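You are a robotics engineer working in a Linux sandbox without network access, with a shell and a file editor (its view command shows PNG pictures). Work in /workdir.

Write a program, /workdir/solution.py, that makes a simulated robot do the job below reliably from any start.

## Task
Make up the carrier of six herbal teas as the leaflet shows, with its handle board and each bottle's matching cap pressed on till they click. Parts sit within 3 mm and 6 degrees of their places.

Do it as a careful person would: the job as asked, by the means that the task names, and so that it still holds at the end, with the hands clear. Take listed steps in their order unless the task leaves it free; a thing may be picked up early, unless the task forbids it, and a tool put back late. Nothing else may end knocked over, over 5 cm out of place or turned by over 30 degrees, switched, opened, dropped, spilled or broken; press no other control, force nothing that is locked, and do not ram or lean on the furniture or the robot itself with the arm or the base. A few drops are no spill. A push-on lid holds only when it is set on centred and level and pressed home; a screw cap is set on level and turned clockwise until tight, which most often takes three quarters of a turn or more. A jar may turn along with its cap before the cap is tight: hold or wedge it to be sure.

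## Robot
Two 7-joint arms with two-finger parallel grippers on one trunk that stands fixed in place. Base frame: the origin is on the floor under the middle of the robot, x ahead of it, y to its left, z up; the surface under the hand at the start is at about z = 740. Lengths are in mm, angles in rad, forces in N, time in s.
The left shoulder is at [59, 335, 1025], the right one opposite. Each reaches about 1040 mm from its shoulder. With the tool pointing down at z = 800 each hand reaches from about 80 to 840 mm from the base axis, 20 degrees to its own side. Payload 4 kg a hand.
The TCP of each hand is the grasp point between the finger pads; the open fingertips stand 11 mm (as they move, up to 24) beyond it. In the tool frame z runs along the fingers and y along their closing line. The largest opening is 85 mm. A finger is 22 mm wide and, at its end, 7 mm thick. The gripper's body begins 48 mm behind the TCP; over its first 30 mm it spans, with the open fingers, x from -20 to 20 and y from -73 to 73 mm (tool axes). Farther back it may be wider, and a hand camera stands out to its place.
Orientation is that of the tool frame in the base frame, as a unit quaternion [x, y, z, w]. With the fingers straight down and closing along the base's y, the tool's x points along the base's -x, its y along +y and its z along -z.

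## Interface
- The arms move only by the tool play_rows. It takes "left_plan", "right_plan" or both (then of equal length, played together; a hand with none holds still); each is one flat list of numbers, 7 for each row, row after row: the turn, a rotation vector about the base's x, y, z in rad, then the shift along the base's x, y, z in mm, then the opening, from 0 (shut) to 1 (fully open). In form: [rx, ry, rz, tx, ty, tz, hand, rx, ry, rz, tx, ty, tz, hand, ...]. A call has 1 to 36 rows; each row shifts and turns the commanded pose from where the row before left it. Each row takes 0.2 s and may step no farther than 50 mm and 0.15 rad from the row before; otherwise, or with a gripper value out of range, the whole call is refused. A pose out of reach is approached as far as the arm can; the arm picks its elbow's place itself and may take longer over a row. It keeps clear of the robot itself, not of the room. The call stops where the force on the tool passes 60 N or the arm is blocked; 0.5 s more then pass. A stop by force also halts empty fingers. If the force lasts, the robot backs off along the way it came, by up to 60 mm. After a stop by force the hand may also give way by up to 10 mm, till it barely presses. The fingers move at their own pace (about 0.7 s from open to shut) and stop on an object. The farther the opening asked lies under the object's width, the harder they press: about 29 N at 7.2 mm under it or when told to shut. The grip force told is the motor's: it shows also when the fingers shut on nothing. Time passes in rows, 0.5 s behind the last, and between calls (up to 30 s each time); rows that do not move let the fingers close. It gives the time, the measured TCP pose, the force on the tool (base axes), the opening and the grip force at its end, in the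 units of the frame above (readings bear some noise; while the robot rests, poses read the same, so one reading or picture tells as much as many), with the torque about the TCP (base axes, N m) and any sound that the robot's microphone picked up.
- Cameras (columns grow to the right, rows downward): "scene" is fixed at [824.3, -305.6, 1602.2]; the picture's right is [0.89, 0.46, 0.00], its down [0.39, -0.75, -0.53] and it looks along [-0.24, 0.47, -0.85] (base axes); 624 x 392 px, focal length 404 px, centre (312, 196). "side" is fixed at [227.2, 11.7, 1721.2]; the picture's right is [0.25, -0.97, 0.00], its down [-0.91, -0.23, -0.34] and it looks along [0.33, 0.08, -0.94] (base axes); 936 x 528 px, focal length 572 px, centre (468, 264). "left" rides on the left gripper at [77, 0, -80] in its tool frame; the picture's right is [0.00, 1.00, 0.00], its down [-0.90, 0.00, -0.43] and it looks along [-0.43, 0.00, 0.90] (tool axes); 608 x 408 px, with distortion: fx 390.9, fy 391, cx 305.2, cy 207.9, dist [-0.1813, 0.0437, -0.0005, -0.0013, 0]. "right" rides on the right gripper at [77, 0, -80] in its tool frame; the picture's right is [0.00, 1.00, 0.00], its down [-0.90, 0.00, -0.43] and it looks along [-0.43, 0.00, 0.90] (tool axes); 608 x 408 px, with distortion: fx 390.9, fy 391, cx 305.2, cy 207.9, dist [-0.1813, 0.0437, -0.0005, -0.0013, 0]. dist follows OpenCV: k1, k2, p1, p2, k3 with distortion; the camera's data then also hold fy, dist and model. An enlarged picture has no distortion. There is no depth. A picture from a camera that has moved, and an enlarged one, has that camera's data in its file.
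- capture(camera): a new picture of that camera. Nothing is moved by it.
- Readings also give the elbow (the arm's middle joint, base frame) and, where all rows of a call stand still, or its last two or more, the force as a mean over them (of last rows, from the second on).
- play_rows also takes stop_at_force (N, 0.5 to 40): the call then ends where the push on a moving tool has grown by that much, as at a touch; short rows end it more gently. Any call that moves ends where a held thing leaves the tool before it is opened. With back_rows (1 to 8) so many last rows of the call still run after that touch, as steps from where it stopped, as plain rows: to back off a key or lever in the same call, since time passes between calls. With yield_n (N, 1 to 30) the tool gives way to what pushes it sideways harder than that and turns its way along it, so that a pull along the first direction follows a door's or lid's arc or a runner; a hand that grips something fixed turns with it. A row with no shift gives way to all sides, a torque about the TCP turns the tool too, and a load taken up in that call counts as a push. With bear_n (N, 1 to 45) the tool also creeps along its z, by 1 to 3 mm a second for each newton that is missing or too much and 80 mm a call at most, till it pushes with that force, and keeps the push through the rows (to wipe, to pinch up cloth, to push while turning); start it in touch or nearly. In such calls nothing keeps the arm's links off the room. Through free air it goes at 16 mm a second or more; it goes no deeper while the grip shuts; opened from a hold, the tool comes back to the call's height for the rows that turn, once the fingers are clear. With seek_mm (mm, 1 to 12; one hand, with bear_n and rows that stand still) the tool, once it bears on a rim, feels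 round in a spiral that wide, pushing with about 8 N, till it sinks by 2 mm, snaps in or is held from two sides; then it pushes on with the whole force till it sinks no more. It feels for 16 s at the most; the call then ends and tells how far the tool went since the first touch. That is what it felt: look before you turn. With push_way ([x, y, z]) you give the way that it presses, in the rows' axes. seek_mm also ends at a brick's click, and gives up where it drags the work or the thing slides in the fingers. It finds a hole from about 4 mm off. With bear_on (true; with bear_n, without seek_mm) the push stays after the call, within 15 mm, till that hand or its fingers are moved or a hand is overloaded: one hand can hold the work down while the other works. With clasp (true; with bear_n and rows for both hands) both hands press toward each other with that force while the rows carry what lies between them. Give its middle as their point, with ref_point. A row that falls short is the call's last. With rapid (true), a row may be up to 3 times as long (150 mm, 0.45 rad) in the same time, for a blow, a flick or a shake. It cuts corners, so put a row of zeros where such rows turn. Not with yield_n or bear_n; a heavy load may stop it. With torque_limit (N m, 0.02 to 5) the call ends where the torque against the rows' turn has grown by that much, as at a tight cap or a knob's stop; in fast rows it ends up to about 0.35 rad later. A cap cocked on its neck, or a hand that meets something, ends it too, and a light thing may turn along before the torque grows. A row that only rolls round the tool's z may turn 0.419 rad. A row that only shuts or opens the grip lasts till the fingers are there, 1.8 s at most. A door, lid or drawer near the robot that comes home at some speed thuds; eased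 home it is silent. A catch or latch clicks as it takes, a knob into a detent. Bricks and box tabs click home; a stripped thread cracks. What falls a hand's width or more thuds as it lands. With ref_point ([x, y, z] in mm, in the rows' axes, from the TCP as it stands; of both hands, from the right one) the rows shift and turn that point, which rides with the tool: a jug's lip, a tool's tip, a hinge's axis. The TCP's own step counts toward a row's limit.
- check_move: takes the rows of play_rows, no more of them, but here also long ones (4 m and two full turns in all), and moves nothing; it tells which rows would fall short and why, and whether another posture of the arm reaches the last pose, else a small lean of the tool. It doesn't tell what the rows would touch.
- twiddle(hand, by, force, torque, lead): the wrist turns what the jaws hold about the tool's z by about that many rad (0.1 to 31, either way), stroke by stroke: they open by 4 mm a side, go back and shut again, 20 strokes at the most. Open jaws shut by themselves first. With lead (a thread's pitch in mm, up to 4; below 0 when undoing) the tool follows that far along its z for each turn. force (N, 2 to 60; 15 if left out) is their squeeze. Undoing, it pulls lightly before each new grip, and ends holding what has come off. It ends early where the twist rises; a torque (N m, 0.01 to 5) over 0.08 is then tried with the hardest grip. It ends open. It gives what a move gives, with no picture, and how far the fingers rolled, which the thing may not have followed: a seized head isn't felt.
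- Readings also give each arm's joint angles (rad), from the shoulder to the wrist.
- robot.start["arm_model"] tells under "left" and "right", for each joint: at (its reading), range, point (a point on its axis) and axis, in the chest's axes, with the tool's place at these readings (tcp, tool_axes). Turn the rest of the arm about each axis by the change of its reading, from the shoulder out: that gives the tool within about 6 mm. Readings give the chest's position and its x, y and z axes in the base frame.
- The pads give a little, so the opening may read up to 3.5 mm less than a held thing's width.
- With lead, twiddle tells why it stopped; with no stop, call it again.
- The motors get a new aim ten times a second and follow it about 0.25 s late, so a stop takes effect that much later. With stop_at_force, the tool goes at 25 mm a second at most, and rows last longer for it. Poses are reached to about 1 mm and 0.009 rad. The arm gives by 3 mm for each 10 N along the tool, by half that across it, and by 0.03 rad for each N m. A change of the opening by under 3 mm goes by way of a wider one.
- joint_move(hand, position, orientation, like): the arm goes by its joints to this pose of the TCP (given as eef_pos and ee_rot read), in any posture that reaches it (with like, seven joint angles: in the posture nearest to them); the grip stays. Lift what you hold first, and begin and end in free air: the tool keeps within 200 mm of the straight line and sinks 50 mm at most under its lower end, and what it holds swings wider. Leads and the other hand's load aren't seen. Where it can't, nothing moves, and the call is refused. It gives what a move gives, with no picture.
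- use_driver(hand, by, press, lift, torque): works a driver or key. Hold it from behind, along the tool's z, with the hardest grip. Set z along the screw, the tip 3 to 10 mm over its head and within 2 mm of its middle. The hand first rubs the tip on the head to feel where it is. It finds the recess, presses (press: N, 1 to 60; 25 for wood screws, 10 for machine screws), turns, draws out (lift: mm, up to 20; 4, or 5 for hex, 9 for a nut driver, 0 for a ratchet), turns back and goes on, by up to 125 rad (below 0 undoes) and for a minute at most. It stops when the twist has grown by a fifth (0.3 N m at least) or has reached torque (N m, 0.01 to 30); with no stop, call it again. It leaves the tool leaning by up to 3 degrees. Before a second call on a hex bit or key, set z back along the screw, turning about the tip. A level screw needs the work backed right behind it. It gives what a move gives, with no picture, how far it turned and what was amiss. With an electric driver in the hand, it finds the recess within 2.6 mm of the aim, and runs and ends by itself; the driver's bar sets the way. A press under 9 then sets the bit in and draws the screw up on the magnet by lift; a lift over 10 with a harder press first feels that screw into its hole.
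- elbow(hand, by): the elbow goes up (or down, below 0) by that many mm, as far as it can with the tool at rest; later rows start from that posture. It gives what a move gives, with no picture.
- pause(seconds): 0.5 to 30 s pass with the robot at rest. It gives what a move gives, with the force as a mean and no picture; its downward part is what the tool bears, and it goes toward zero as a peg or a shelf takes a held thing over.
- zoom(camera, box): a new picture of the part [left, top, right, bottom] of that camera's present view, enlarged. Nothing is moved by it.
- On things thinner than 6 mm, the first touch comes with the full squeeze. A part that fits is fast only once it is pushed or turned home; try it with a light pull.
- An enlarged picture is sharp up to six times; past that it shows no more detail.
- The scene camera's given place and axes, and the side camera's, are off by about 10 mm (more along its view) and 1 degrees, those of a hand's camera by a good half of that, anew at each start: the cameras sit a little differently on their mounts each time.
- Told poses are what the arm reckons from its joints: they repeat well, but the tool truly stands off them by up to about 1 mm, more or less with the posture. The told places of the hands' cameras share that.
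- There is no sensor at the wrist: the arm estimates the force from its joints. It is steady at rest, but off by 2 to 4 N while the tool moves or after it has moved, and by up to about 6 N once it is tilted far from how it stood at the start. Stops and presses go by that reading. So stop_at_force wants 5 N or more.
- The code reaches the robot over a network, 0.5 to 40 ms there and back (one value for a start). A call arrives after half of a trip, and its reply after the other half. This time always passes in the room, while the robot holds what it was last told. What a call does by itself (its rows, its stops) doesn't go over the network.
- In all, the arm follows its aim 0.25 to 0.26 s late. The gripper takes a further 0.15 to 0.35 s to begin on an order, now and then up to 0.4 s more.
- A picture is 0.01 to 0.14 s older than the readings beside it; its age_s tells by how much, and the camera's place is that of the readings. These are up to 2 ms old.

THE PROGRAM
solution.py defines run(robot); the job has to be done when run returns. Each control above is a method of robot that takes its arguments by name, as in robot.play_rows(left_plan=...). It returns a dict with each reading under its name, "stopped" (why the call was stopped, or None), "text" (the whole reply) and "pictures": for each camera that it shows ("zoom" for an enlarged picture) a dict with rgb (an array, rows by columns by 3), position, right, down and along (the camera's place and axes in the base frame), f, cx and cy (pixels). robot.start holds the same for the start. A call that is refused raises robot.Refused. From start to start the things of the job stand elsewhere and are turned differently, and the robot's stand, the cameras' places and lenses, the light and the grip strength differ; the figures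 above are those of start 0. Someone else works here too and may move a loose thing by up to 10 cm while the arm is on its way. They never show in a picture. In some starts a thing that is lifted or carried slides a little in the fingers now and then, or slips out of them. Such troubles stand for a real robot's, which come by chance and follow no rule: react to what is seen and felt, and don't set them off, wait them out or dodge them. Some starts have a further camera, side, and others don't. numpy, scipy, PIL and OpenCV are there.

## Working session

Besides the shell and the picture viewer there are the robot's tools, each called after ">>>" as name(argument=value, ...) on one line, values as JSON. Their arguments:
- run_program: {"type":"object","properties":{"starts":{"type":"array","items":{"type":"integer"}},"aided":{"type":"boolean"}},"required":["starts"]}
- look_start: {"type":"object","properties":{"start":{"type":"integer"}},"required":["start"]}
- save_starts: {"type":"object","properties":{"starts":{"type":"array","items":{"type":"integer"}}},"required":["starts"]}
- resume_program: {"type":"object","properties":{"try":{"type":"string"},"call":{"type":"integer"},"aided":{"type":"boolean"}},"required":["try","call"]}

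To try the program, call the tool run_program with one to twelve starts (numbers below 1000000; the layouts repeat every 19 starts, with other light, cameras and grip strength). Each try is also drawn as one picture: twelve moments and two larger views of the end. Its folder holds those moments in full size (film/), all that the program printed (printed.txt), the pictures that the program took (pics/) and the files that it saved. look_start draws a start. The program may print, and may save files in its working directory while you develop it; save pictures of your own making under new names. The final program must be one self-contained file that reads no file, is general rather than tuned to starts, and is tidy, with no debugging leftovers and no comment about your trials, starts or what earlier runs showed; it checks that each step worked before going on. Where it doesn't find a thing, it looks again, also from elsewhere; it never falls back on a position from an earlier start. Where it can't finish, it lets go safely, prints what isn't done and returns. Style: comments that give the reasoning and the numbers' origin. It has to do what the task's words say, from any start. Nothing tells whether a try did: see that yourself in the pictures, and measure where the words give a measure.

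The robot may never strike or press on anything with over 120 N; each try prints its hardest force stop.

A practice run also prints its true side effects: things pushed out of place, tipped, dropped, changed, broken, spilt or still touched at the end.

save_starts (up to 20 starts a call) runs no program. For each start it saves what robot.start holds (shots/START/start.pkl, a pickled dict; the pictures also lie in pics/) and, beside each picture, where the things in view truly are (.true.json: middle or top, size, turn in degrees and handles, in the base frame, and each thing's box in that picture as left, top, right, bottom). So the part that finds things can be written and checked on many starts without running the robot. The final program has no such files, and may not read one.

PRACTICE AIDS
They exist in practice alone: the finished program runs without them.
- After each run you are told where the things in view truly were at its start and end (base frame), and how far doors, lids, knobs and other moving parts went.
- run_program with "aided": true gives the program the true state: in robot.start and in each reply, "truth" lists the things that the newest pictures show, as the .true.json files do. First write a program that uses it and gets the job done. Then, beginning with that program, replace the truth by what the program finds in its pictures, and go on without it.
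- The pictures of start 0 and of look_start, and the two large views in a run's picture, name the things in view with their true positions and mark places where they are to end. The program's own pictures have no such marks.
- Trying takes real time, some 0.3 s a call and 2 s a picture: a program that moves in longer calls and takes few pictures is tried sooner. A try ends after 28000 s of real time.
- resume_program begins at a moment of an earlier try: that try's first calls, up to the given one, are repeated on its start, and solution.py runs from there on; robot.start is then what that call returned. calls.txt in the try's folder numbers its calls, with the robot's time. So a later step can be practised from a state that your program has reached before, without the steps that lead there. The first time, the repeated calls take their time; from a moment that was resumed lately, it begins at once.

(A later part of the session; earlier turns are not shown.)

```bash
cd /workdir && cat dev/src/30_hand.py
```

```text
# ---------------------------------------------------------------- the arms

# A hand's camera in its tool frame as it is meant to be mounted: place; right, down, along.
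LENS = np.array([77.0, 0.0, -80.0]), np.array([[0, 1, 0], [-0.9026, 0, -0.4305], [-0.4305, 0, 0.9026]]).T
WIDE = 85.0
# Where each hand rests, out of the other's way.
PARK = {'left': (np.array([480.0, 320, 1030]), tool(0, 5)), 'right': (np.array([480.0, -380, 1030]), tool(0, 15))}


def tip(opening):
    """How far the fingertips stand beyond the TCP: they swing on links 57 mm long."""
    return 10.8 + np.sqrt(57.15 ** 2 - (opening / 2 - 5) ** 2) - 43.04


def pad_edges(eye):
    """Edges of the wide-open black pads (22 x 38 mm) and of their light backing."""
    y, z = 43.0, tip(WIDE)
    one = np.vstack([path((10.7, y + 1.5, z - 5), (10.7, y + 1.5, z - 36), step=1),
                     path((10.7, y + 6.65, z - 36), (10.7, y + 6.65, z - 14), step=1),
                     path((10.7, y + 3, z - 37.76), (10.7, y + 6, z - 37.76), step=0.5),
                     path((-6.5, y, z), (6.5, y, z), step=1),
                     path((-11.4, y, z - 36), (-11.4, y, z - 6), step=1)])
    return np.vstack([one, one * [1, -1, 1, -1, 1, -1]])


def skin(solid, step=12.0):
    """Points on a solid: (middle, half sizes, whether it is round about its z)."""
    middle, half, is_round = solid
    axes = [np.linspace(-1, 1, int(2 * h / step) + 2) for h in half]
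    points = np.stack(np.meshgrid(*axes), -1).reshape(-1, 3)
    points = points[np.abs(points).max(1) > 0.999]
    if is_round:
        flat = points[:, :2]
        flat *= np.abs(flat).max(1, keepdims=True) / (np.linalg.norm(flat, axis=1, keepdims=True) + 1e-9)
    return np.array(middle) + points * half


def finger_hulls(opening):
    """Each pad and each link, with a little to spare, in the tool frame."""
    y, z = opening / 2, tip(opening)
    pad = [(x, b, c) for x in (-12, 12) for b, c in
           ((y - 0.5, z), (y + 8, z), (y + 14, z - 15), (y + 14, z - 40), (y - 0.5, z - 40))]
    link = [(x, b, c) for x in (-15, 16) for b, c in
            ((y + 4, z - 38), (y + 20, z - 32), (y + 32, z - 39), (y / 2 + 58, -48),
             (y / 2 + 58, -62), (y / 2 + 4, -62))]
    return [np.array(hull) * [1, side, 1] for hull in (pad, link) for side in (1, -1)]


@functools.lru_cache(maxsize=32)
def hand_points(opening):
    """Points all over the hand and wrist, in the tool frame."""
    points = [hull[k] + share * (hull[j] - hull[k]) for hull in finger_hulls(opening)
              for k in range(len(hull)) for j in range(k) for share in (0, 0.33, 0.67, 1)]
    body = [((0, 0, -68), (20, 73, 20), False), ((0, 0, -109), (38, 38, 21), True),
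            ((-42, 0, -100), (13, 14, 22), False), ((82, 0, -97), (19, 14, 19), False),
            ((41, 0, -145), (41, 46, 15), False), ((0, 0, -200), (47, 47, 70), True)]
    return np.vstack([np.unique(np.round(np.array(points) / 1.5) * 1.5, axis=0)] + [skin(s, 18) for s in body])


class Hand:
    """One arm with its camera. Rows move the commanded pose, which the robot keeps
    from call to call and follows with a small chance error. So that pose, the aim,
    is kept here too: steering by the readings would add one such error to the next."""

    def __init__(self, robot, side):
        self.robot, self.side = robot, side
        model = robot.start['arm_model'][side]
        joints = np.array(model['point'])
        self.shoulder = joints[1] + robot.start['chest position']
        self.upper, self.fore = np.linalg.norm(joints[3] - joints[1]), np.linalg.norm(joints[5] - joints[3])
        self.length = np.linalg.norm(model['tcp'] - joints[5])
        self.skew = np.zeros(3), np.eye(3)
        self.lens, self.cast = LENS, np.ones(3)
        self.load = self.hold = None        # the thing held, and its pose in the tool frame
        self.first = None                   # that pose when it was gripped, and as it was seen then
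        self.clicked, self.moves = False, 0
        self.width = 0.0                    # of the load between the pads
        self.rest = PARK[side]
        self.posture = None                 # the joint angles at rest
        self.read(robot.start)
        self.aim, self.ask = self.pose, self.opening

    def read(self, reply):
        side = self.side
        self.told = (np.array(reply[side + '_eef_pos'], float),
                     Rot.from_quat(reply[side + '_ee_rot']).as_matrix())
        self.pose = self.told[0] + self.skew[0], self.skew[1] @ self.told[1]
        self.opening = float(reply[side + '_opening'])
        self.joints, self.elbow = reply[side + '_joint angles'], np.array(reply[side + '_elbow'])
        self.stopped = reply.get('stopped')

    def spare(self, pose):
        """How much reach is left at a pose; the last 10 mm of stretch are too slack to use."""
        return self.upper + self.fore - 10 - np.linalg.norm(backed(pose, self.length)[0] - self.shoulder)

    def strain(self, pose):
        """How near the wrist's joints are to their stops (3.05, 2.04 and 3.05 rad) with the
        elbow up, or the wrist to being straight, where it flips. Past 1 it is too near."""
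        wrist, fingers = backed(pose, self.length)[0] - self.shoulder, pose[1][:, 2]
        far, side = np.linalg.norm(wrist), unit(np.cross(UP, wrist))
        dip = np.arccos(np.clip((far ** 2 + self.fore ** 2 - self.upper ** 2) / (2 * far * self.fore), -1, 1))
        forearm = turn(dip * side) @ wrist
        hinge, bend = np.cross(forearm, fingers), angle(forearm, fingers)
        return max(angle(hinge, side) / 2.3, bend / 1.9, 0.2 / (bend + 0.01), 300 / far,
                   angle(np.cross(fingers, hinge), pose[1][:, 0]) / 2.6)

    def route(self, start, goal):
        """The straight way, or if that strains the wrist, one through an easy pose."""
        def worst(way):
            return max(self.strain(pose) for pose in along(way))

        if worst([start, goal]) < max(0.9, self.strain(start), self.strain(goal)) + 0.1:
            return [start, goal]
        middle = (start[0] + goal[0]) / 2
        return min(([start, self.within_reach((middle, tool(yaw, tilt))), goal]
                    for yaw in range(-90, 91, 45) for tilt in (0, 20)), key=worst)

    def within_reach(self, pose):
        """The pose, its wrist leaning toward the shoulder as far as it must to get there."""
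        for _ in range(25):
            if self.spare(pose) >= 0:
                break
            axis = np.cross(pose[1][:, 2], pose[0] - self.shoulder)
            pose = pose[0], turn(0.02 * axis / np.linalg.norm(axis)) @ pose[1]
        return pose

    def play(self, steps, **options):
        """Plays (turn, shift) rows; True if they all ran."""
        for k in range(0, len(steps), 36):
            part = steps[k:k + 36]
            plan = [float(v) for twist, shift in part for v in (*twist, *shift, min(1.0, self.ask / WIDE))]
            reply = self.robot.play_rows(**{self.side + '_plan': plan}, **options)
            self.read(reply)
            self.clicked |= any(line.startswith('heard') and ('snap' in line or 'click' in line)
                                for line in reply['text'].splitlines())
            if self.load and (self.opening < self.width - 3.9 or 'left the tool' in (self.stopped or '')):
                self.aim, self.moves, load, self.load = self.pose, 1, self.load, None
                raise Setback(f'the {load} has slipped out', self.pose[0])
            if self.stopped:
                # After a touch the aim stays on the rows' line, else it is the reading.
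                way = sum(shift for _, shift in part)
                if 'line' in self.stopped and np.any(way) and not any(np.any(twist) for twist, _ in part):
                    self.aim = self.aim[0] + way * ((self.pose[0] - self.aim[0]) @ way) / (way @ way), self.aim[1]
                else:
                    self.aim, self.moves = self.pose, 1
                return False
            for twist, shift in part:
                self.aim = self.aim[0] + shift, turn(twist) @ self.aim[1]
        return True

    def go(self, *poses, opening=None, pace=45.0):
        """Goes through free air by straight legs, eased at their ends, at pace mm a row."""
        self.ask = self.ask if opening is None else opening
        steps = []
        for start, goal in zip((self.aim,) + poses, poses):
            shift, twist = goal[0] - start[0], rotvec(goal[1] @ start[1].T)
            rows = max(np.linalg.norm(shift) / pace, np.linalg.norm(twist) / (pace * 0.003))
            share = np.ones(int(np.ceil(rows + 1.0)) if rows > 0.4 else 1)
            share[[0, -1]] = 0.5
            steps += [(twist * s, shift * s) for s in share / share.sum()]
        if not self.play(steps):
            raise Setback('a move was stopped: ' + self.stopped)
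        off, askew = self.pose[0] - self.aim[0], rotvec(self.pose[1] @ self.aim[1].T)
        if np.linalg.norm(off) > 4.0 or np.linalg.norm(askew) > 0.04:
            self.aim, self.moves = self.pose, 1
            raise Setback('the arm fell short')
        # The aim began as one reading: a running mean of the later ones trues it.
        self.moves += 1
        share = max(0.15, 1.0 / (self.moves + 1))
        self.aim = self.aim[0] + share * off, turn(share * askew) @ self.aim[1]

    def lift_elbow(self):
        """Over many moves the elbow drifts sideways, the left one toward the wall."""
        side = np.cross(UP, backed(self.pose, self.length)[0] - self.shoulder)
        if abs((self.elbow - self.shoulder) @ side) > 45 * np.linalg.norm(side):
            before = self.elbow
            self.read(self.robot.elbow(hand=self.side, by=150))
            dbg('elbow', before, self.elbow, self.joints, self.pose[0] - self.aim[0])

    def feel(self, force, *legs, way=-UP):
        """Moves by legs of (mm, mm a row) until a touch; True if it touched."""
        steps = []
        for length, pace in legs:
            n = int(np.ceil(length / pace))
            steps += [(np.zeros(3), way * length / n) for _ in range(n)]
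        return not self.play(steps, stop_at_force=force)

    def grip(self, opening):
        self.ask = opening
        self.play([(np.zeros(3), np.zeros(3))] * 2)

    def let_go(self, opening):
        """Opens in two goes: the loose pads keep a part upright while it settles."""
        self.load = None
        self.grip(self.width + 3)
        self.grip(opening)

    def picture(self):
        return self.robot.capture(camera=self.side)['pictures'][self.side]

    def calibrate(self, pictures):
        """The camera sits up to 2 cm and a degree off its mount. The open fingers,
        which it always sees, show where it is. True if they were made out."""
        self.cast = colour_cast(pictures)
        views = [View(picture, self.cast, LENS) for picture in pictures]
        ways = lattice((18, 1.5), (18, 1.5), (27, 3), 0, 0, 0)
        fits = [fit(views, pad_edges, GREY, nudge(view, pad_edges, GREY, at(0, 0, 0), ways),
                    (5, 5, 5, 0.02, 0.02, 0.02), 3) for view in views[-2:]]
        pose, agree = max(fits, key=lambda found: found[1])
        self.lens = join(undo(pose), LENS)
        dbg('calib', self.side, agree, self.lens[0] - LENS[0], self.cast)
        return agree > 0.7

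    def view(self, picture):
        """A picture as a view from the trued camera, less the fingers."""
        told = np.array(picture['position']), np.column_stack([picture[k] for k in ('right', 'down', 'along')])
        pose = join((told[0], Rot.from_matrix(told[1]).as_matrix()), undo(LENS))
        view = View(picture, self.cast, join(pose, self.lens))
        view.tool = pose
        return view.without([place(pose, hull) for hull in finger_hulls(self.opening)])

    def look(self):
        """A new view. The camera's told place and the tool's differ by a millimetre
        or so with the posture; the aim is kept in the camera's reckoning."""
        view = self.view(self.picture())
        self.aim = self.aim[0] + view.tool[0] - self.pose[0], view.tool[1] @ self.pose[1].T @ self.aim[1]
        self.skew = view.tool[0] - self.told[0], view.tool[1] @ self.told[1].T
        self.pose = view.tool
        return view

    def carrying(self, pose):
        """The tool's pose that brings the load to a pose."""
        return join(pose, undo(self.hold))

    def load_points(self):
        return place(self.hold, self.load.points()) if self.load else np.zeros((0, 3))
```

```bash
cd /workdir && cat dev/src/40_things.py
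```

```text
# ---------------------------------------------------------------- the parts
# Each has its origin in the middle of its foot and its z up; a board's x runs along it.
# The carrier's x points away from the robot and its y to the left. Sizes are measured.

FLOOR = 8.0     # the carrier's floor
HEIGHT = {'carrier': 62.0, 'divider': 66.0, 'handle': 170.0, 'bottle': 124.0, 'cap': 14.5}
WIDTH = {'divider': 5.0, 'handle': 5.0, 'bottle': 31.0, 'cap': 38.0}     # between the pads
SOLIDS = {
    'carrier': [((61.5 * x, 91.5 * y, 31), (4 if x else 65.5, 4 if y else 95.5, 31), False)
                for x, y in ((1, 0), (-1, 0), (0, 1), (0, -1))] + [((0, 0, 4), (60, 90, 4), False)],
    'rack': [((0, 0, -2), (56, 57, 2), False), ((50, 0, 7), (6, 57, 7), False), ((-50, 0, 7), (6, 57, 7), False)],
    'divider': [((0, 0, 33), (56.5, 2.5, 33), False)],
    'handle': [((0, 0, 41), (86.5, 2.5, 41), False), ((0, 0, 104), (76, 2.5, 22), False),
               ((48.5, 0, 148), (7.5, 2.5, 22), False), ((-48.5, 0, 148), (7.5, 2.5, 22), False),
               ((0, 0, 161.5), (41, 2.5, 8.5), False)],
    'bottle': [((0, 0, 48), (25.5, 25.5, 48), True), ((0, 0, 110), (18, 18, 14), True)],
    'cap': [((0, 0, 7.25), (19, 19, 7.25), True)]}
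# One half of a board's outline (x, z), from the foot up to the middle of the top.
OUTLINE = {
    'divider': [(56.5, 0), (56.5, 66), (5.5, 66), (3.25, 61), (3.25, 33)],
    'handle': [(86.5, 0), (86.5, 68), (56, 126), (56, 156), (54.9, 161.4), (51.9, 165.9),
               (47.4, 168.9), (42, 170), (0, 170)]}
RIM = np.vstack([path(*[(x * a, y * b, 62) for a, b in ((1, -1), (1, 1), (-1, 1), (-1, -1), (1, -1))][::sense])
                 for x, y, sense in ((65.5, 95.5, 1), (57.5, 87.5, -1))])
MOUTH, TEA_LINE = ring(13.07, 124, -1), ring(18.5, 101.5)     # inside the lip; the white neck's foot
CAP_TOP = ring(18.95, 14.5)


def board_edges(kind, eye):
    """The edges of a board's narrow faces, which are lit from above, as far as they face the eye."""
    rows = []
    for side in (1, -1):
        corners = np.array([(side * x, 0, z) for x, z in OUTLINE[kind]], float)
        facing = [side * np.cross(b - a, eye - a)[1] > 0.15 * np.linalg.norm(b - a) * np.linalg.norm(eye - a)
                  and b[0] * side < a[0] * side and b[2] >= a[2] for a, b in zip(corners, corners[1:])]
        y = np.array([0, 2.5 * side, 0])
        for k in np.nonzero(facing)[0]:
            a, b = corners[k], corners[k + 1]
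            rows += [path(a + y, b + y), path(b - y, a - y)]
            if not facing[k - 1]:
                rows.append(path(a - 0.7 * y, a + 0.7 * y, step=0.5))
            if b[0] and not facing[k + 1]:
                rows.append(path(b + 0.7 * y, b - 0.7 * y, step=0.5))
    return np.vstack(rows) if rows else path((-9, 2.5, 0), (9, 2.5, 0))


def bottle_edges(eye):
    """The mouth, and the neck's foot where the collar (radius 17.8, 10 mm higher) doesn't hide it."""
    past = TEA_LINE[:, :2] + (eye[:2] - TEA_LINE[:, :2]) * 10 / max(20.0, eye[2] - 101.5)
    return np.vstack([MOUTH, TEA_LINE[np.linalg.norm(past, axis=1) > 18.4]])


def cap_outline(eye):
    """A cap against what is behind it: the foot on the eye's side, the top on the other."""
    near = CAP_TOP[:, :2] @ eye[:2] > 18.95 ** 2
    return CAP_TOP - np.outer(near, [0, 0, 14.5, 0, 0, 0])


class Thing:
    def __init__(self, kind, pose, colour=None):
        self.kind, self.pose, self.colour = kind, pose, colour
        self.mix = TINT[colour] if kind == 'cap' else BLUE if kind == 'bottle' else WOOD
        self.seat = None        # its pose in the carrier, once it is in

    def __str__(self):
        return ' '.join(filter(None, (self.colour, self.kind)))

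    def edges(self, eye):
        if self.kind in OUTLINE:
            return board_edges(self.kind, eye)
        return bottle_edges(eye) if self.kind == 'bottle' else RIM if self.kind == 'carrier' else CAP_TOP

    def middle(self):
        return place(self.pose, (0, 0, HEIGHT[self.kind] / 2))

    def points(self):
        return np.vstack([skin(solid) for solid in SOLIDS[self.kind]])

    def hulls(self, above=-np.inf):
        """Its solids as clouds of points, as far as they stand above a height."""
        clouds = [place(self.pose, skin(solid)) for solid in SOLIDS[self.kind]]
        return [np.maximum(c, [-np.inf, -np.inf, above]) for c in clouds if c[:, 2].max() > above + 3]

    def gaps(self, points):
        """The distances of points from it; below 0 inside."""
        local, least = place(undo(self.pose), points), np.inf
        for middle, half, is_round in SOLIDS[self.kind]:
            d = np.abs(local - middle)
            if is_round:
                d[..., 0], d[..., 1] = np.hypot(d[..., 0], d[..., 1]), 0
            d -= half
            least = np.minimum(least, np.linalg.norm(np.maximum(d, 0), axis=-1) + np.minimum(d.max(-1), 0))
        return least

    def fitted(self, views, ways=None, rise=1.5):
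        """Its pose in the views, standing level, and how well that agrees. It is
        also tried after the best of the ways, as the nearest view has it."""
        slack = 3, 3, rise, 0, 0, 0.0 if self.kind in ('bottle', 'cap') else 0.03
        starts = [self.pose]
        if ways is not None:
            starts.insert(0, nudge(nearest(views, self.pose[0], 1)[0], self.edges, self.mix, self.pose, ways))
        return max((fit(views, self.edges, self.mix, pose, slack) for pose in starts), key=lambda found: found[1])

    def tint(self, views):
        """The shares of colours on a board's face, a cap's top, or a bottle's shoulder and label's borders."""
        found = []
        for view in views:
            eye = place(undo(self.pose), view.eye)
            if self.kind in OUTLINE:
                rows = outline(self.kind)
                points = rows[:, :3] + 5 * np.cross(rows[:, 3:], (0, 1, 0))
            elif self.kind == 'cap':
                points = np.vstack([ring(r, 14.5)[:, :3] for r in (3, 7, 11, 15)])
            else:
                points = np.vstack([ring(r, z)[:, :3] for r, z in ((21, 98), (22.5, 95), (25.3, 73.5), (25.3, 22.5))])
                # The shoulder slopes; the label is only clear from 20 degrees off the vertical.
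                points = points[points[:, :2] @ eye[:2] / 25 - 25 > np.where(points[:, 2] > 90, -10, 0.35 * eye[2] - 25)]
            if len(points):
                found.append(view.colours(place(self.pose, points)))
        return shares(np.vstack(found) if found else [])


def tea(tint):
    """A bottle's colour. The green ones' tea is nearly black: only their labels have it."""
    return max(TINT, key=lambda colour: tint[colour] + (0.25 if colour == 'green' else 0))


def find_carrier(views, hidden, before):
    """The carrier anywhere in reach, or where it was before, less what the parts in it hide."""
    found = [(None, 0.55)]
    starts = [(views, pose) for _, pose in search(views, RIM, WOOD, TABLE, (620, 120), (230, 250),
                                                  np.arange(-60, 61, 1.5), 2)]
    for seen, pose in starts + ([([view.without(hidden) for view in views], before.pose)] if before else []):
        found.append(Thing('carrier', pose).fitted(seen))
        dbg('carrier?', found[-1][0][0], found[-1][1])
    pose = max(found, key=lambda f: f[1])[0]
    return pose and Thing('carrier', pose)


def find_boards(views, kind, before):
    """Boards that stand where one stood before, or in the rack, whose plate is 4 mm thick."""
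    top = board_edges(kind, 999 * UP)
    starts = search(views, top[top[:, 2] == HEIGHT[kind]], WOOD, TABLE + 4, (720, -80), 150, np.arange(-45, 46, 2.0), 4)
    fits = [Thing(kind, pose).fitted(views, lattice((9, 1), 0, 0, 0, 0, 0))
            for pose in before + [pose for score, pose in starts if score > 0.5]]
    found = []
    for pose, agree in sorted(fits, key=lambda f: -f[1]):
        dbg(kind + '?', pose[0], agree) if agree > 0.4 else 0
        if agree > 0.52 and all(np.linalg.norm(board.pose[0] - pose[0]) > 30 for board in found):
            found.append(Thing(kind, pose))
    return found


def find_bottles(views, middle, half, sure=0.55):
    found = []
    for score, pose in search(views, MOUTH, BLUE, TABLE, middle, half, count=int(np.max(half) / 12) + 1):
        bottle = Thing('bottle', pose)
        bottle.pose, agree = bottle.fitted(views)
        tint = bottle.tint(views)
        dbg('bottle?', bottle.pose[0], '%.2f %.2f' % (score, agree), {k: round(float(v), 2) for k, v in tint.items()}) if 0.42 < agree < 0.7 else 0
        if agree > sure and tint['grey'] < 0.85:
            bottle.colour = tea(tint)
            found.append((agree, bottle))
    return [bottle for _, bottle in sorted(found, key=lambda f: -f[0])]


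def find_caps(views, colour, middle, half):
    """Discs of the cap's size that are evenly of its colour and lie on the grey worktop:
    the leaflet's printed caps have brown round them, another job's plug has slots."""
    found = []
    for score, pose in search(views, CAP_TOP, TINT[colour], TABLE, middle, half, count=8):
        cap = Thing('cap', pose, colour)
        near = sorted((v for v in views if v.sees(v.pixels(place(pose, CAP_TOP[:, :3]))).mean() > 0.7),
                      key=lambda v: -Thing('cap', pose, colour).tint([v])[colour])[:2]
        if not near:
            continue
        cap.pose, agree = cap.fitted(near)
        top = near[0].colours(place(cap.pose, np.vstack([ring(r, 14.5)[:, :3] for r in (3, 6, 9, 12)]))).sum(1)
        even = np.percentile(top, 3) / np.median(top)
        around = shares(near[0].colours(place(cap.pose, ring(28, 7)[:, :3])))['grey']
        dbg(colour, 'cap?', cap.pose[0], '%.2f %.2f tint %.2f even %.2f around %.2f' % (score, agree, cap.tint(near[:1])[colour], even, around)) if agree > 0.45 and cap.tint(near[:1])[colour] > 0.3 and (agree < 0.7 or even < 0.88 or around < 0.5 or cap.tint(near[:1])[colour] < 0.9) else 0
        if agree > 0.6 and cap.tint(near[:1])[colour] > 0.8 and even > 0.76 and around > 0.35:
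            found.append(cap)
    return found
```

```bash
cd /workdir && cat dev/src/45_fallen.py dev/src/50_bench.py
```

```text
# ---------------------------------------------------------------- parts that have fallen

def stereo(views):
    """Points and colours of all that shows an edge or a grain in the first view. The
    others were taken a few cm from it, and are laid on it for one height after another."""
    first = views[0]
    v, u = np.mgrid[:first.rgb.shape[0], :first.rgb.shape[1]].astype(np.float32)
    lens = first.lens
    matrix = np.array([[lens['f'], 0, lens['cx']], [0, lens.get('fy', lens['f']), lens['cy']], [0, 0, 1]])
    flat = cv2.undistortPointsIter(np.stack([u, v], -1).reshape(-1, 1, 2), matrix, np.array(lens['dist'], float),
                                   None, None, (cv2.TERM_CRITERIA_COUNT, 20, 0))
    rays = np.concatenate([flat.reshape(*u.shape, 2), np.ones_like(u)[..., None]], -1) @ first.axes.T
    rays = (rays / np.maximum(-rays[..., 2:], 0.05)).astype(np.float32)
    # Gleams and the hand's shadow move with the camera, so only fine detail is compared.
    detail = [view.rgb - cv2.GaussianBlur(view.rgb, (0, 0), 2.5) for view in views]
    drops = 1 / np.linspace(1 / (first.eye[2] - TABLE + 15), 1 / (first.eye[2] - TABLE - 185), 90)
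    costs = np.zeros((len(drops), *u.shape), np.float32)
    for k, drop in enumerate(drops):
        each = []
        for view, image in zip(views[1:], detail[1:]):
            coarse = view.pixels(first.eye + drop * rays[2::4, 2::4] - 0.5 * drop * (rays[2::4, 2::4] - rays[1::4, 1::4]))
            uv = cv2.resize(coarse.astype(np.float32), u.shape[::-1])
            unlike = cv2.transform(cv2.absdiff(view.read(image, uv), detail[0]), np.ones((1, 3), np.float32))
            each.append(cv2.blur(np.where(view.sees(uv), np.minimum(unlike, 30), 30), (5, 5)))
        # Of two opposite views, one may have the point hidden.
        costs[k] = np.minimum(each[0], each[2]) + np.minimum(each[1], each[3])
    best = np.clip(costs.argmin(0), 1, len(drops) - 2)
    a, b, c = (np.take_along_axis(costs, (best + k)[None], 0)[0] for k in (-1, 0, 1))
    rival = np.where(np.abs(np.arange(len(drops))[:, None, None] - best) > 4, costs, np.inf).min(0)
    good = (rival > 1.35 * b + 1.0) & (b <= np.minimum(a, c)) & (first.clear > 0)
    good &= cv2.blur(good.astype(np.float32), (5, 5)) > 0.5
    # An edge lends its height to the pixels beside it: only its crest is kept.
    good &= cv2.Canny(first.rgb.astype(np.uint8), 8, 16, L2gradient=True) > 0
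    step = best + 0.5 * (a - c) / np.maximum(a - 2 * b + c, 1e-3)
    points = first.eye + rays * np.interp(step, np.arange(len(drops)), drops)[..., None]
    points = points[good]
    return points[cKDTree(points).query(points, 5)[0][:, -1] < 4]


# The rest of each board's half outline, with the wood on its left, and the round parts'
# profiles (radius, z) with the corners at which a ring shows.
LOWER_EDGES = {
    'divider': [[(0, 0), (56.5, 0)], [(3.25, 33), (0, 33)]],
    'handle': [[(0, 0), (24.5, 0), (26.75, 5), (26.75, 33), (33.25, 33), (33.25, 5), (35.5, 0), (86.5, 0)],
               [(0, 153), (31, 153), (38, 150), (41, 143), (41, 136), (38, 129), (31, 126), (0, 126)]]}
PROFILE = {
    'bottle': ([(0, 0), (23.5, 0), (25.3, 4), (25.3, 21), (25.3, 76), (25.3, 84), (23, 93), (18.5, 101.5),
                (15.7, 105), (15.7, 113), (15.5, 124), (13, 124), (13, 123)], (1, 3, 4, 7, 10, 11)),
    'cap': ([(17, 1), (17, 0), (19, 0), (19, 14.5), (0, 14.5)], (1, 2, 3))}


def outline(kind):
    half = np.vstack([path(*[(x, 0, z) for x, z in line]) for line in [OUTLINE[kind]] + LOWER_EDGES[kind]])
    return np.vstack([half, half * [-1, 1, 1, 1, 1, -1]])


def silhouette(kind, eye):
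    """The edges that a part shows to an eye anywhere in its frame."""
    if kind in OUTLINE:
        rows = outline(kind)
        narrow = ((eye - rows[:, :3]) * np.cross(rows[:, 3:], (0, -1, 0))).sum(1) > 0
        rows[:, 1] = np.where(narrow, -2.5, 2.5) * np.sign(eye[1])
        return rows
    corners, rings = PROFILE[kind]
    corners, rows = np.array([(r, 0, z) for r, z in corners], float), []
    far, toward = np.hypot(*eye[:2]) + 1e-6, np.arctan2(eye[1], eye[0])
    for r, _, z, dr, _, dz in path(*corners):
        grazing = (r + dr * (eye[2] - z) / dz) / far if dz > 0.5 else 2
        for a in toward + np.array([1, -1]) * np.arccos(grazing) if abs(grazing) < 0.9 else ():
            rows.append([r * np.cos(a), r * np.sin(a), z, dr * np.cos(a), dr * np.sin(a), dz])
    for k in rings:
        circle = ring(corners[k, 0], corners[k, 2])
        out, up = circle[:, :2] @ eye[:2] / corners[k, 0] - corners[k, 0], eye[2] - corners[k, 2]
        facing = [dz * out - dr * up > 0.1 * np.hypot(dr, dz) * np.linalg.norm(eye)
                  for dr, _, dz in np.diff(corners[k - 1:k + 2], axis=0)]
        rows += list(circle[facing[0] | facing[1]])
    return np.array(rows)


def features(kind):
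    """Where on a part the stereo finds points: a board's outline, a cap's rims, all over a bottle."""
    if kind in OUTLINE:
        return outline(kind)[:, :3]
    if kind == 'cap':
        return np.vstack([ring(r, z)[:, :3] for r, z in ((19, 14.5), (19, 0), (17, 0))])
    return np.vstack([ring(r, z)[:, :3] for r, _, z, *_ in path(*[(r, 0, z) for r, z in PROFILE[kind][0][1:]], step=2)])


def triangles(points, count, size, rng):
    """Chance triples of points no farther apart than size: their sides, middles and axes."""
    a, b, c = points[rng.integers(len(points), size=(3, 12 * count))]
    sides = np.linalg.norm([b - a, c - b, a - c], axis=2).T
    normal = np.cross(b - a, c - a)
    keep = np.nonzero((sides.max(1) < size) & (np.linalg.norm(normal, axis=1) > 0.02 * size ** 2))[0][:count]
    x, z = ((v / np.linalg.norm(v, axis=1, keepdims=True)) for v in ((b - a)[keep], normal[keep]))
    return sides[keep], (a + b + c)[keep] / 3, np.stack([x, np.cross(z, x), z], -1)


def guesses(kind, cloud, count=10):
    """Poses in which a part passes through most points of a cloud. Triangles of the cloud are
    laid on like triangles of the part; the best of these are drawn onto their nearest points."""
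    rng, model = np.random.default_rng(0), features(kind)
    cloud = cloud[np.unique(np.round(cloud / 3), axis=0, return_index=True)[1]]
    size = np.ptp(model, axis=0).max()
    if len(cloud) < 20:
        return []
    there, here = triangles(cloud, 20000, size, rng), triangles(model, 200000, size, rng)
    if not len(there[0]):
        return []
    like = cKDTree(here[0]).query(there[0], 4)[1].ravel()
    axes = np.repeat(there[2], 4, 0) @ here[2][like].transpose(0, 2, 1)
    places = np.repeat(there[1], 4, 0) - np.einsum('kij,kj->ki', axes, here[1][like])
    lowest = places[:, 2] + (axes[:, 2] @ model[::len(model) // 40].T).min(1)
    places, axes = places[lowest > TABLE - 8], axes[lowest > TABLE - 8]
    # A table of the part's nearest point for each 2 mm cell round it.
    corner = model.min(0) - 12
    cells = np.stack(np.meshgrid(*[np.arange(a, b + 12, 2.0) for a, b in zip(corner, model.max(0))], indexing='ij'), -1)
    nearest = model[cKDTree(model).query(cells)[1]].astype(np.float32)

    def match(points, places, axes, spread):
        local = (points[None] - places[:, None]).astype(np.float32) @ axes.astype(np.float32)
        index = np.clip(((local - corner) / 2).round().astype(int), 0, np.array(cells.shape[:3]) - 1)
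        near = nearest[index[..., 0], index[..., 1], index[..., 2]]
        return near, np.exp(-0.5 * ((local - near) ** 2).sum(2) / spread ** 2)

    some = cloud[rng.permutation(len(cloud))[:250]]
    score = np.hstack([match(some, places[k:k + 2000], axes[k:k + 2000], 3.5)[1].sum(1)
                       for k in range(0, len(places) + 1, 2000)])
    best = np.argsort(-score)[:300]
    places, axes = places[best], axes[best]
    for spread in np.linspace(5, 2, 16):
        near, weight = match(cloud, places, axes, spread)
        share = weight[..., None] / (weight.sum(1)[:, None, None] + 1e-9)
        mine, theirs = (share * near).sum(1), (share * cloud).sum(1)
        u, _, v = np.linalg.svd((share * (cloud - theirs[:, None])).transpose(0, 2, 1) @ (near - mine[:, None]))
        u[..., 2] *= np.sign(np.linalg.det(u @ v))[:, None]
        axes = u @ v
        places = theirs - np.einsum('kij,kj->ki', axes, mine)
    found = []
    for k in np.argsort(-weight.sum(1)):
        if all(np.linalg.norm(places[k] - p) + 60 * np.linalg.norm(axes[k, :, 2] - a[:, 2]) > 12 for p, a in found):
            found.append((places[k], axes[k]))
    return found[:count]


def fit_freely(views, kind, pose, slack=4.0, swing=0.08):
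    middle = at(0, 0, HEIGHT[kind] / 2)

    def edges(eye):
        return silhouette(kind, eye + middle[0]) - np.r_[middle[0], 0, 0, 0]

    turns = swing, swing, swing * (kind in OUTLINE)
    pose, agree = fit(views, edges, None, join(pose, middle), (slack, slack, slack, *turns), 3.5)
    return join(pose, undo(middle)), agree


def judge(views, thing, known):
    """Fits a part in any pose, less what known things in front of it hide. Gives
    how well its edges agree, or 0 if it is not of the right colour."""
    hidden = [hull for t in known if apart(t.pose, thing.pose) < 300 for hull in t.hulls(thing.middle()[2] + 6)]
    views = [view.without(hidden) for view in views]
    thing.pose, agree = fit_freely(views, thing.kind, thing.pose)
    tint = thing.tint(views)
    if thing.kind == 'bottle':
        fitting = tea(tint) == thing.colour and tint[thing.colour] > 0.12
    else:
        fitting = tint[thing.colour or 'wood'] > 0.6
    points = place(thing.pose, features(thing.kind))
    free = points[:, 2].min() > TABLE - 8 and all((t.gaps(points) < -1.5).mean() < 0.1 for t in known)
    return agree * fitting * free


def find_fallen(views, cloud, kind, colour, known, poses=()):
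    """The best pose for a part among the points that no known thing accounts for.
    Past x = 820 stands the leaflet, and no hand reaches anything there."""
    points = cloud[(cloud[:, 2] > TABLE + 2) & (cloud[:, 0] < 820)]
    points = points[np.min([t.gaps(points) for t in known], 0) > 2.5]
    if kind != 'bottle':
        votes = np.zeros(len(points))
        for view in views:
            painted = colour_map(view.rgb.reshape(-1, 3))[colour or 'wood'].reshape(view.clear.shape)
            uv = view.pixels(points[None])
            beside = view.read(cv2.dilate(painted.astype(np.float32), np.ones((7, 7))), uv) > 0.5
            votes += (view.sees(uv) * np.where(beside, 1, -2))[0]
        points = points[votes > 0]
    poses = list(poses) + guesses(kind, points)
    if kind in OUTLINE and len(points):
        # A board that stands shows little but its top edge.
        top = board_edges(kind, 999 * UP)
        high = points[np.abs(points[:, 2] - TABLE - HEIGHT[kind] - 5) < 12]
        for middle in high[:: 1 + len(high) // 3]:
            poses += [pose for _, pose in search(views, top[top[:, 2] == HEIGHT[kind]], WOOD, middle[2] - HEIGHT[kind],
                                                 middle, 60, np.arange(-90, 90, 3.0), 1)]
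    if kind == 'bottle':
        poses += [pose for _, pose in search(views, MOUTH, BLUE, TABLE + FLOOR, known[0].pose[0], 100, count=6)]
    things = [Thing(kind, pose, colour) for pose in poses]
    return max([(judge(views, thing, known), thing) for thing in things] + [(0, None)], key=lambda found: found[0])


# ---------------------------------------------------------------- the bench

TOP = TABLE + FLOOR + HEIGHT['handle']      # nothing stands taller
# The left camera's x and y at z = 1150, and the tool's tilt: at 25 it looks straight down.
SURVEY = [(590, 310, 12), (700, 310, 25), (700, 80, 25), (700, -100, 25), (590, -60, 12), (570, 130, 15)]
ELSEWHERE = [(520, 230, 0), (640, 390, 18), (750, 200, 32), (730, -20, 32), (640, -150, 15), (520, -80, 0)]


class Bench:
    """Knows where things are, and moves the hands among them."""

    def __init__(self, robot):
        self.robot = robot
        self.left, self.right = Hand(robot, 'left'), Hand(robot, 'right')
        self.carrier = self.rack = None
        self.loose, self.fallen, self.placed = [], [], []
        self.views = []     # those of the last survey
        self.tried, self.awkward = [], []       # grips and parts that have failed
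        self.dot = 1        # -1 if the carrier stands with its red dot to the right

    def other(self, hand):
        return self.right if hand is self.left else self.left

    def things(self):
        return [t for t in (self.carrier, self.rack) if t] + self.loose + self.fallen + self.placed

    def move_carrier(self, pose):
        self.carrier.pose = pose
        for thing in self.placed:
            thing.pose = join(pose, thing.seat)

    def outside(self, thing):
        return (np.abs(place(undo(self.carrier.pose), thing.pose[0])[:2]) > (65.5, 95.5)).any()

    def goal(self, seat):
        x, y, z, yaw = seat
        return join(self.carrier.pose, at(x, self.dot * y, z, yaw))

    def clearance(self, points, but=None):
        gaps = [t.gaps(points).min() for t in self.things()
                if t is not but and np.linalg.norm(t.pose[0] - points[0]) < 450]
        return min(gaps + [WALL - 8 - points[:, 1].max()])

    def travel(self, hand, goal=None, opening=None, above=False):
        """Up, across and down; with above, it stops over the goal. Anything may have been
        moved since it was seen, so the crossing is over the tallest thing there is. Boards
        only move between the rack and the carrier, and are carried just over those."""
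        fingers, load = hand_points(round(hand.opening)), hand.load_points()

        def under(height, pose):
            return max(0.0, height - place(pose, np.vstack([fingers, load]))[:, 2].min())

        def free(pose):
            return (self.clearance(place(pose, load)) > 9 and self.clearance(place(pose, fingers)) > 1 and
                    all(t.gaps(place(pose, load)).min() > 30 for t in self.loose if t.kind == 'bottle'))

        low = (TABLE + 32, TABLE + 92) if goal and hand.load and hand.load.kind in OUTLINE and hand.first else ()
        for height in low + (TOP + 14,):
            way = hand.route(*(hand.within_reach(raised(p, under(height, p))) for p in (hand.aim, goal or hand.aim)))
            dip = max(under(height - 8, pose) for pose in along(way))
            way = [hand.within_reach(raised(pose, dip)) for pose in way]
            if height > TOP or all(free(pose) for pose in along(way, 15)):
                break
        # The first 30 mm are straight up, before the wrist leans for reach.
        way.insert(0, hand.within_reach(raised(hand.aim, min(30, under(height, hand.aim)))))
        way += [goal] if goal and not above else []
        way = [b for a, b in zip([hand.aim] + way, way)
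               if np.linalg.norm(a[0] - b[0]) + 100 * np.linalg.norm(a[1] - b[1]) > 0.5]
        hand.go(*way or [hand.aim], opening=opening, pace=30 if hand.load else 45)
        hand.lift_elbow()

    def park(self, hand):
        """Takes a hand to its rest, and there to its usual posture if the wrist has flipped."""
        self.travel(hand, hand.rest)
        if np.abs(np.subtract(hand.joints, hand.posture)).max() > 1.5:
            dbg('POSTURE', hand.joints, hand.posture)
            hand.read(self.robot.joint_move(hand=hand.side, position=hand.rest[0].tolist(), like=hand.posture,
                                            orientation=Rot.from_matrix(hand.rest[1]).as_quat().tolist()))
            hand.aim, hand.moves = hand.pose, 1

    def look_from(self, hand, x, y, z, tilt):
        camera = np.array([x, y, z], float), tool(0, tilt)
        self.travel(hand, hand.within_reach(join(camera, (-LENS[0], np.eye(3)))), WIDE)
        return hand.look()

    def unfold(self, hand):
        """At the start the last joint is near its stop. Half a turn, away from the stop,
        brings the camera to the far side; the pictures on the way true the camera."""
        pictures = [self.robot.start['pictures'][hand.side]]
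        left = hand is self.left
        yaw = 90 if (hand.joints[6] > 0) != left else -90
        for pose in ((np.array([480.0, 150 if left else -220, 1030]), tool(yaw, 5)), hand.rest):
            hand.go(pose, opening=WIDE)
            pictures.append(hand.picture())
        hand.posture = hand.joints
        for shift in (40, -80, 40):
            if hand.calibrate(pictures):
                break
            hand.go((hand.aim[0] + [shift, 0, 0], hand.aim[1]))
            pictures.append(hand.picture())
        return [hand.view(picture) for picture in pictures]

    def missing(self, wanted):
        """The sorts of part that the steps want and that aren't standing anywhere."""
        have, lacking = [(t.kind, t.colour) for t in self.loose], []
        for step in wanted:
            have.remove(step[:2]) if step[:2] in have else lacking.append(step[:2])
        return lacking

    def survey(self, wanted, views=()):
        """Finds the carrier and all parts that stand loose. If fewer are seen than
        the steps still to do want, it looks from elsewhere too."""
        self.views, before = list(views), [t for t in self.loose if t.kind in OUTLINE]
        views, carrier = self.views, None
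        for places in (SURVEY, ELSEWHERE):
            views += [self.look_from(self.left, x, y, 1150, tilt) for x, y, tilt in places]
            hidden = [hull for t in self.placed for hull in t.hulls(TABLE + HEIGHT['carrier'] + 13)]
            carrier = find_carrier(views, hidden, self.carrier) or carrier
            if not carrier:
                continue
            self.carrier = carrier
            self.move_carrier(carrier.pose)
            found = find_bottles(views, (600, 150), (300, 340))
            found += [cap for colour in TINT for cap in find_caps(views, colour, (600, 70), (300, 410))]
            for kind in {step[0] for step in wanted} & set(OUTLINE):
                found += find_boards(views, kind, [t.pose for t in before if t.kind == kind])
            self.loose = [t for t in found if self.outside(t)]
            dividers = [t.pose for t in self.loose if t.kind == 'divider']
            if len(dividers) == 2 and not self.rack:        # its middle slot is the one on the right
                self.rack = Thing('rack', min(dividers, key=lambda pose: pose[0][1]))
            dbg('survey', self.carrier.pose[0], heading(self.carrier.pose[1][:, 0]), [(str(t), t.pose[0].round().tolist()) for t in self.loose], 'missing', self.missing(wanted))
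            if not self.missing(wanted):
                break
        if not carrier:
            raise Setback('the carrier was not found')

    def find_dot(self):
        """The red dot is on one long face, 80 mm from its middle and 37 up. If that spot
        of the near face is bare wood, the carrier stands the other way round."""
        spot, views = place(self.carrier.pose, [-65.5, 80, 37] + lattice(0, (3, 1.5), (3, 1.5))), list(self.views)
        hidden = [hull for t in self.loose if t.pose[0][0] < spot[0, 0] for hull in t.hulls()]
        for aside in (0, -90, 90, None):
            seen = [shares(view.without(hidden).colours(spot)) for view in views
                    if unit(spot[0] - view.eye) @ self.carrier.pose[1][:, 0] > 0.15]
            dbg('dot', ['%.2f/%.2f' % (s['red'], s['wood']) for s in seen])
            if any(s['red'] > 0.3 for s in seen):
                return 1
            if aside is not None:
                views.append(self.look_from(self.left, spot[0, 0] - 110, spot[0, 1] + aside, 1100, 18))
        return -1 if any(s['wood'] > 0.9 for s in seen) else 1
```

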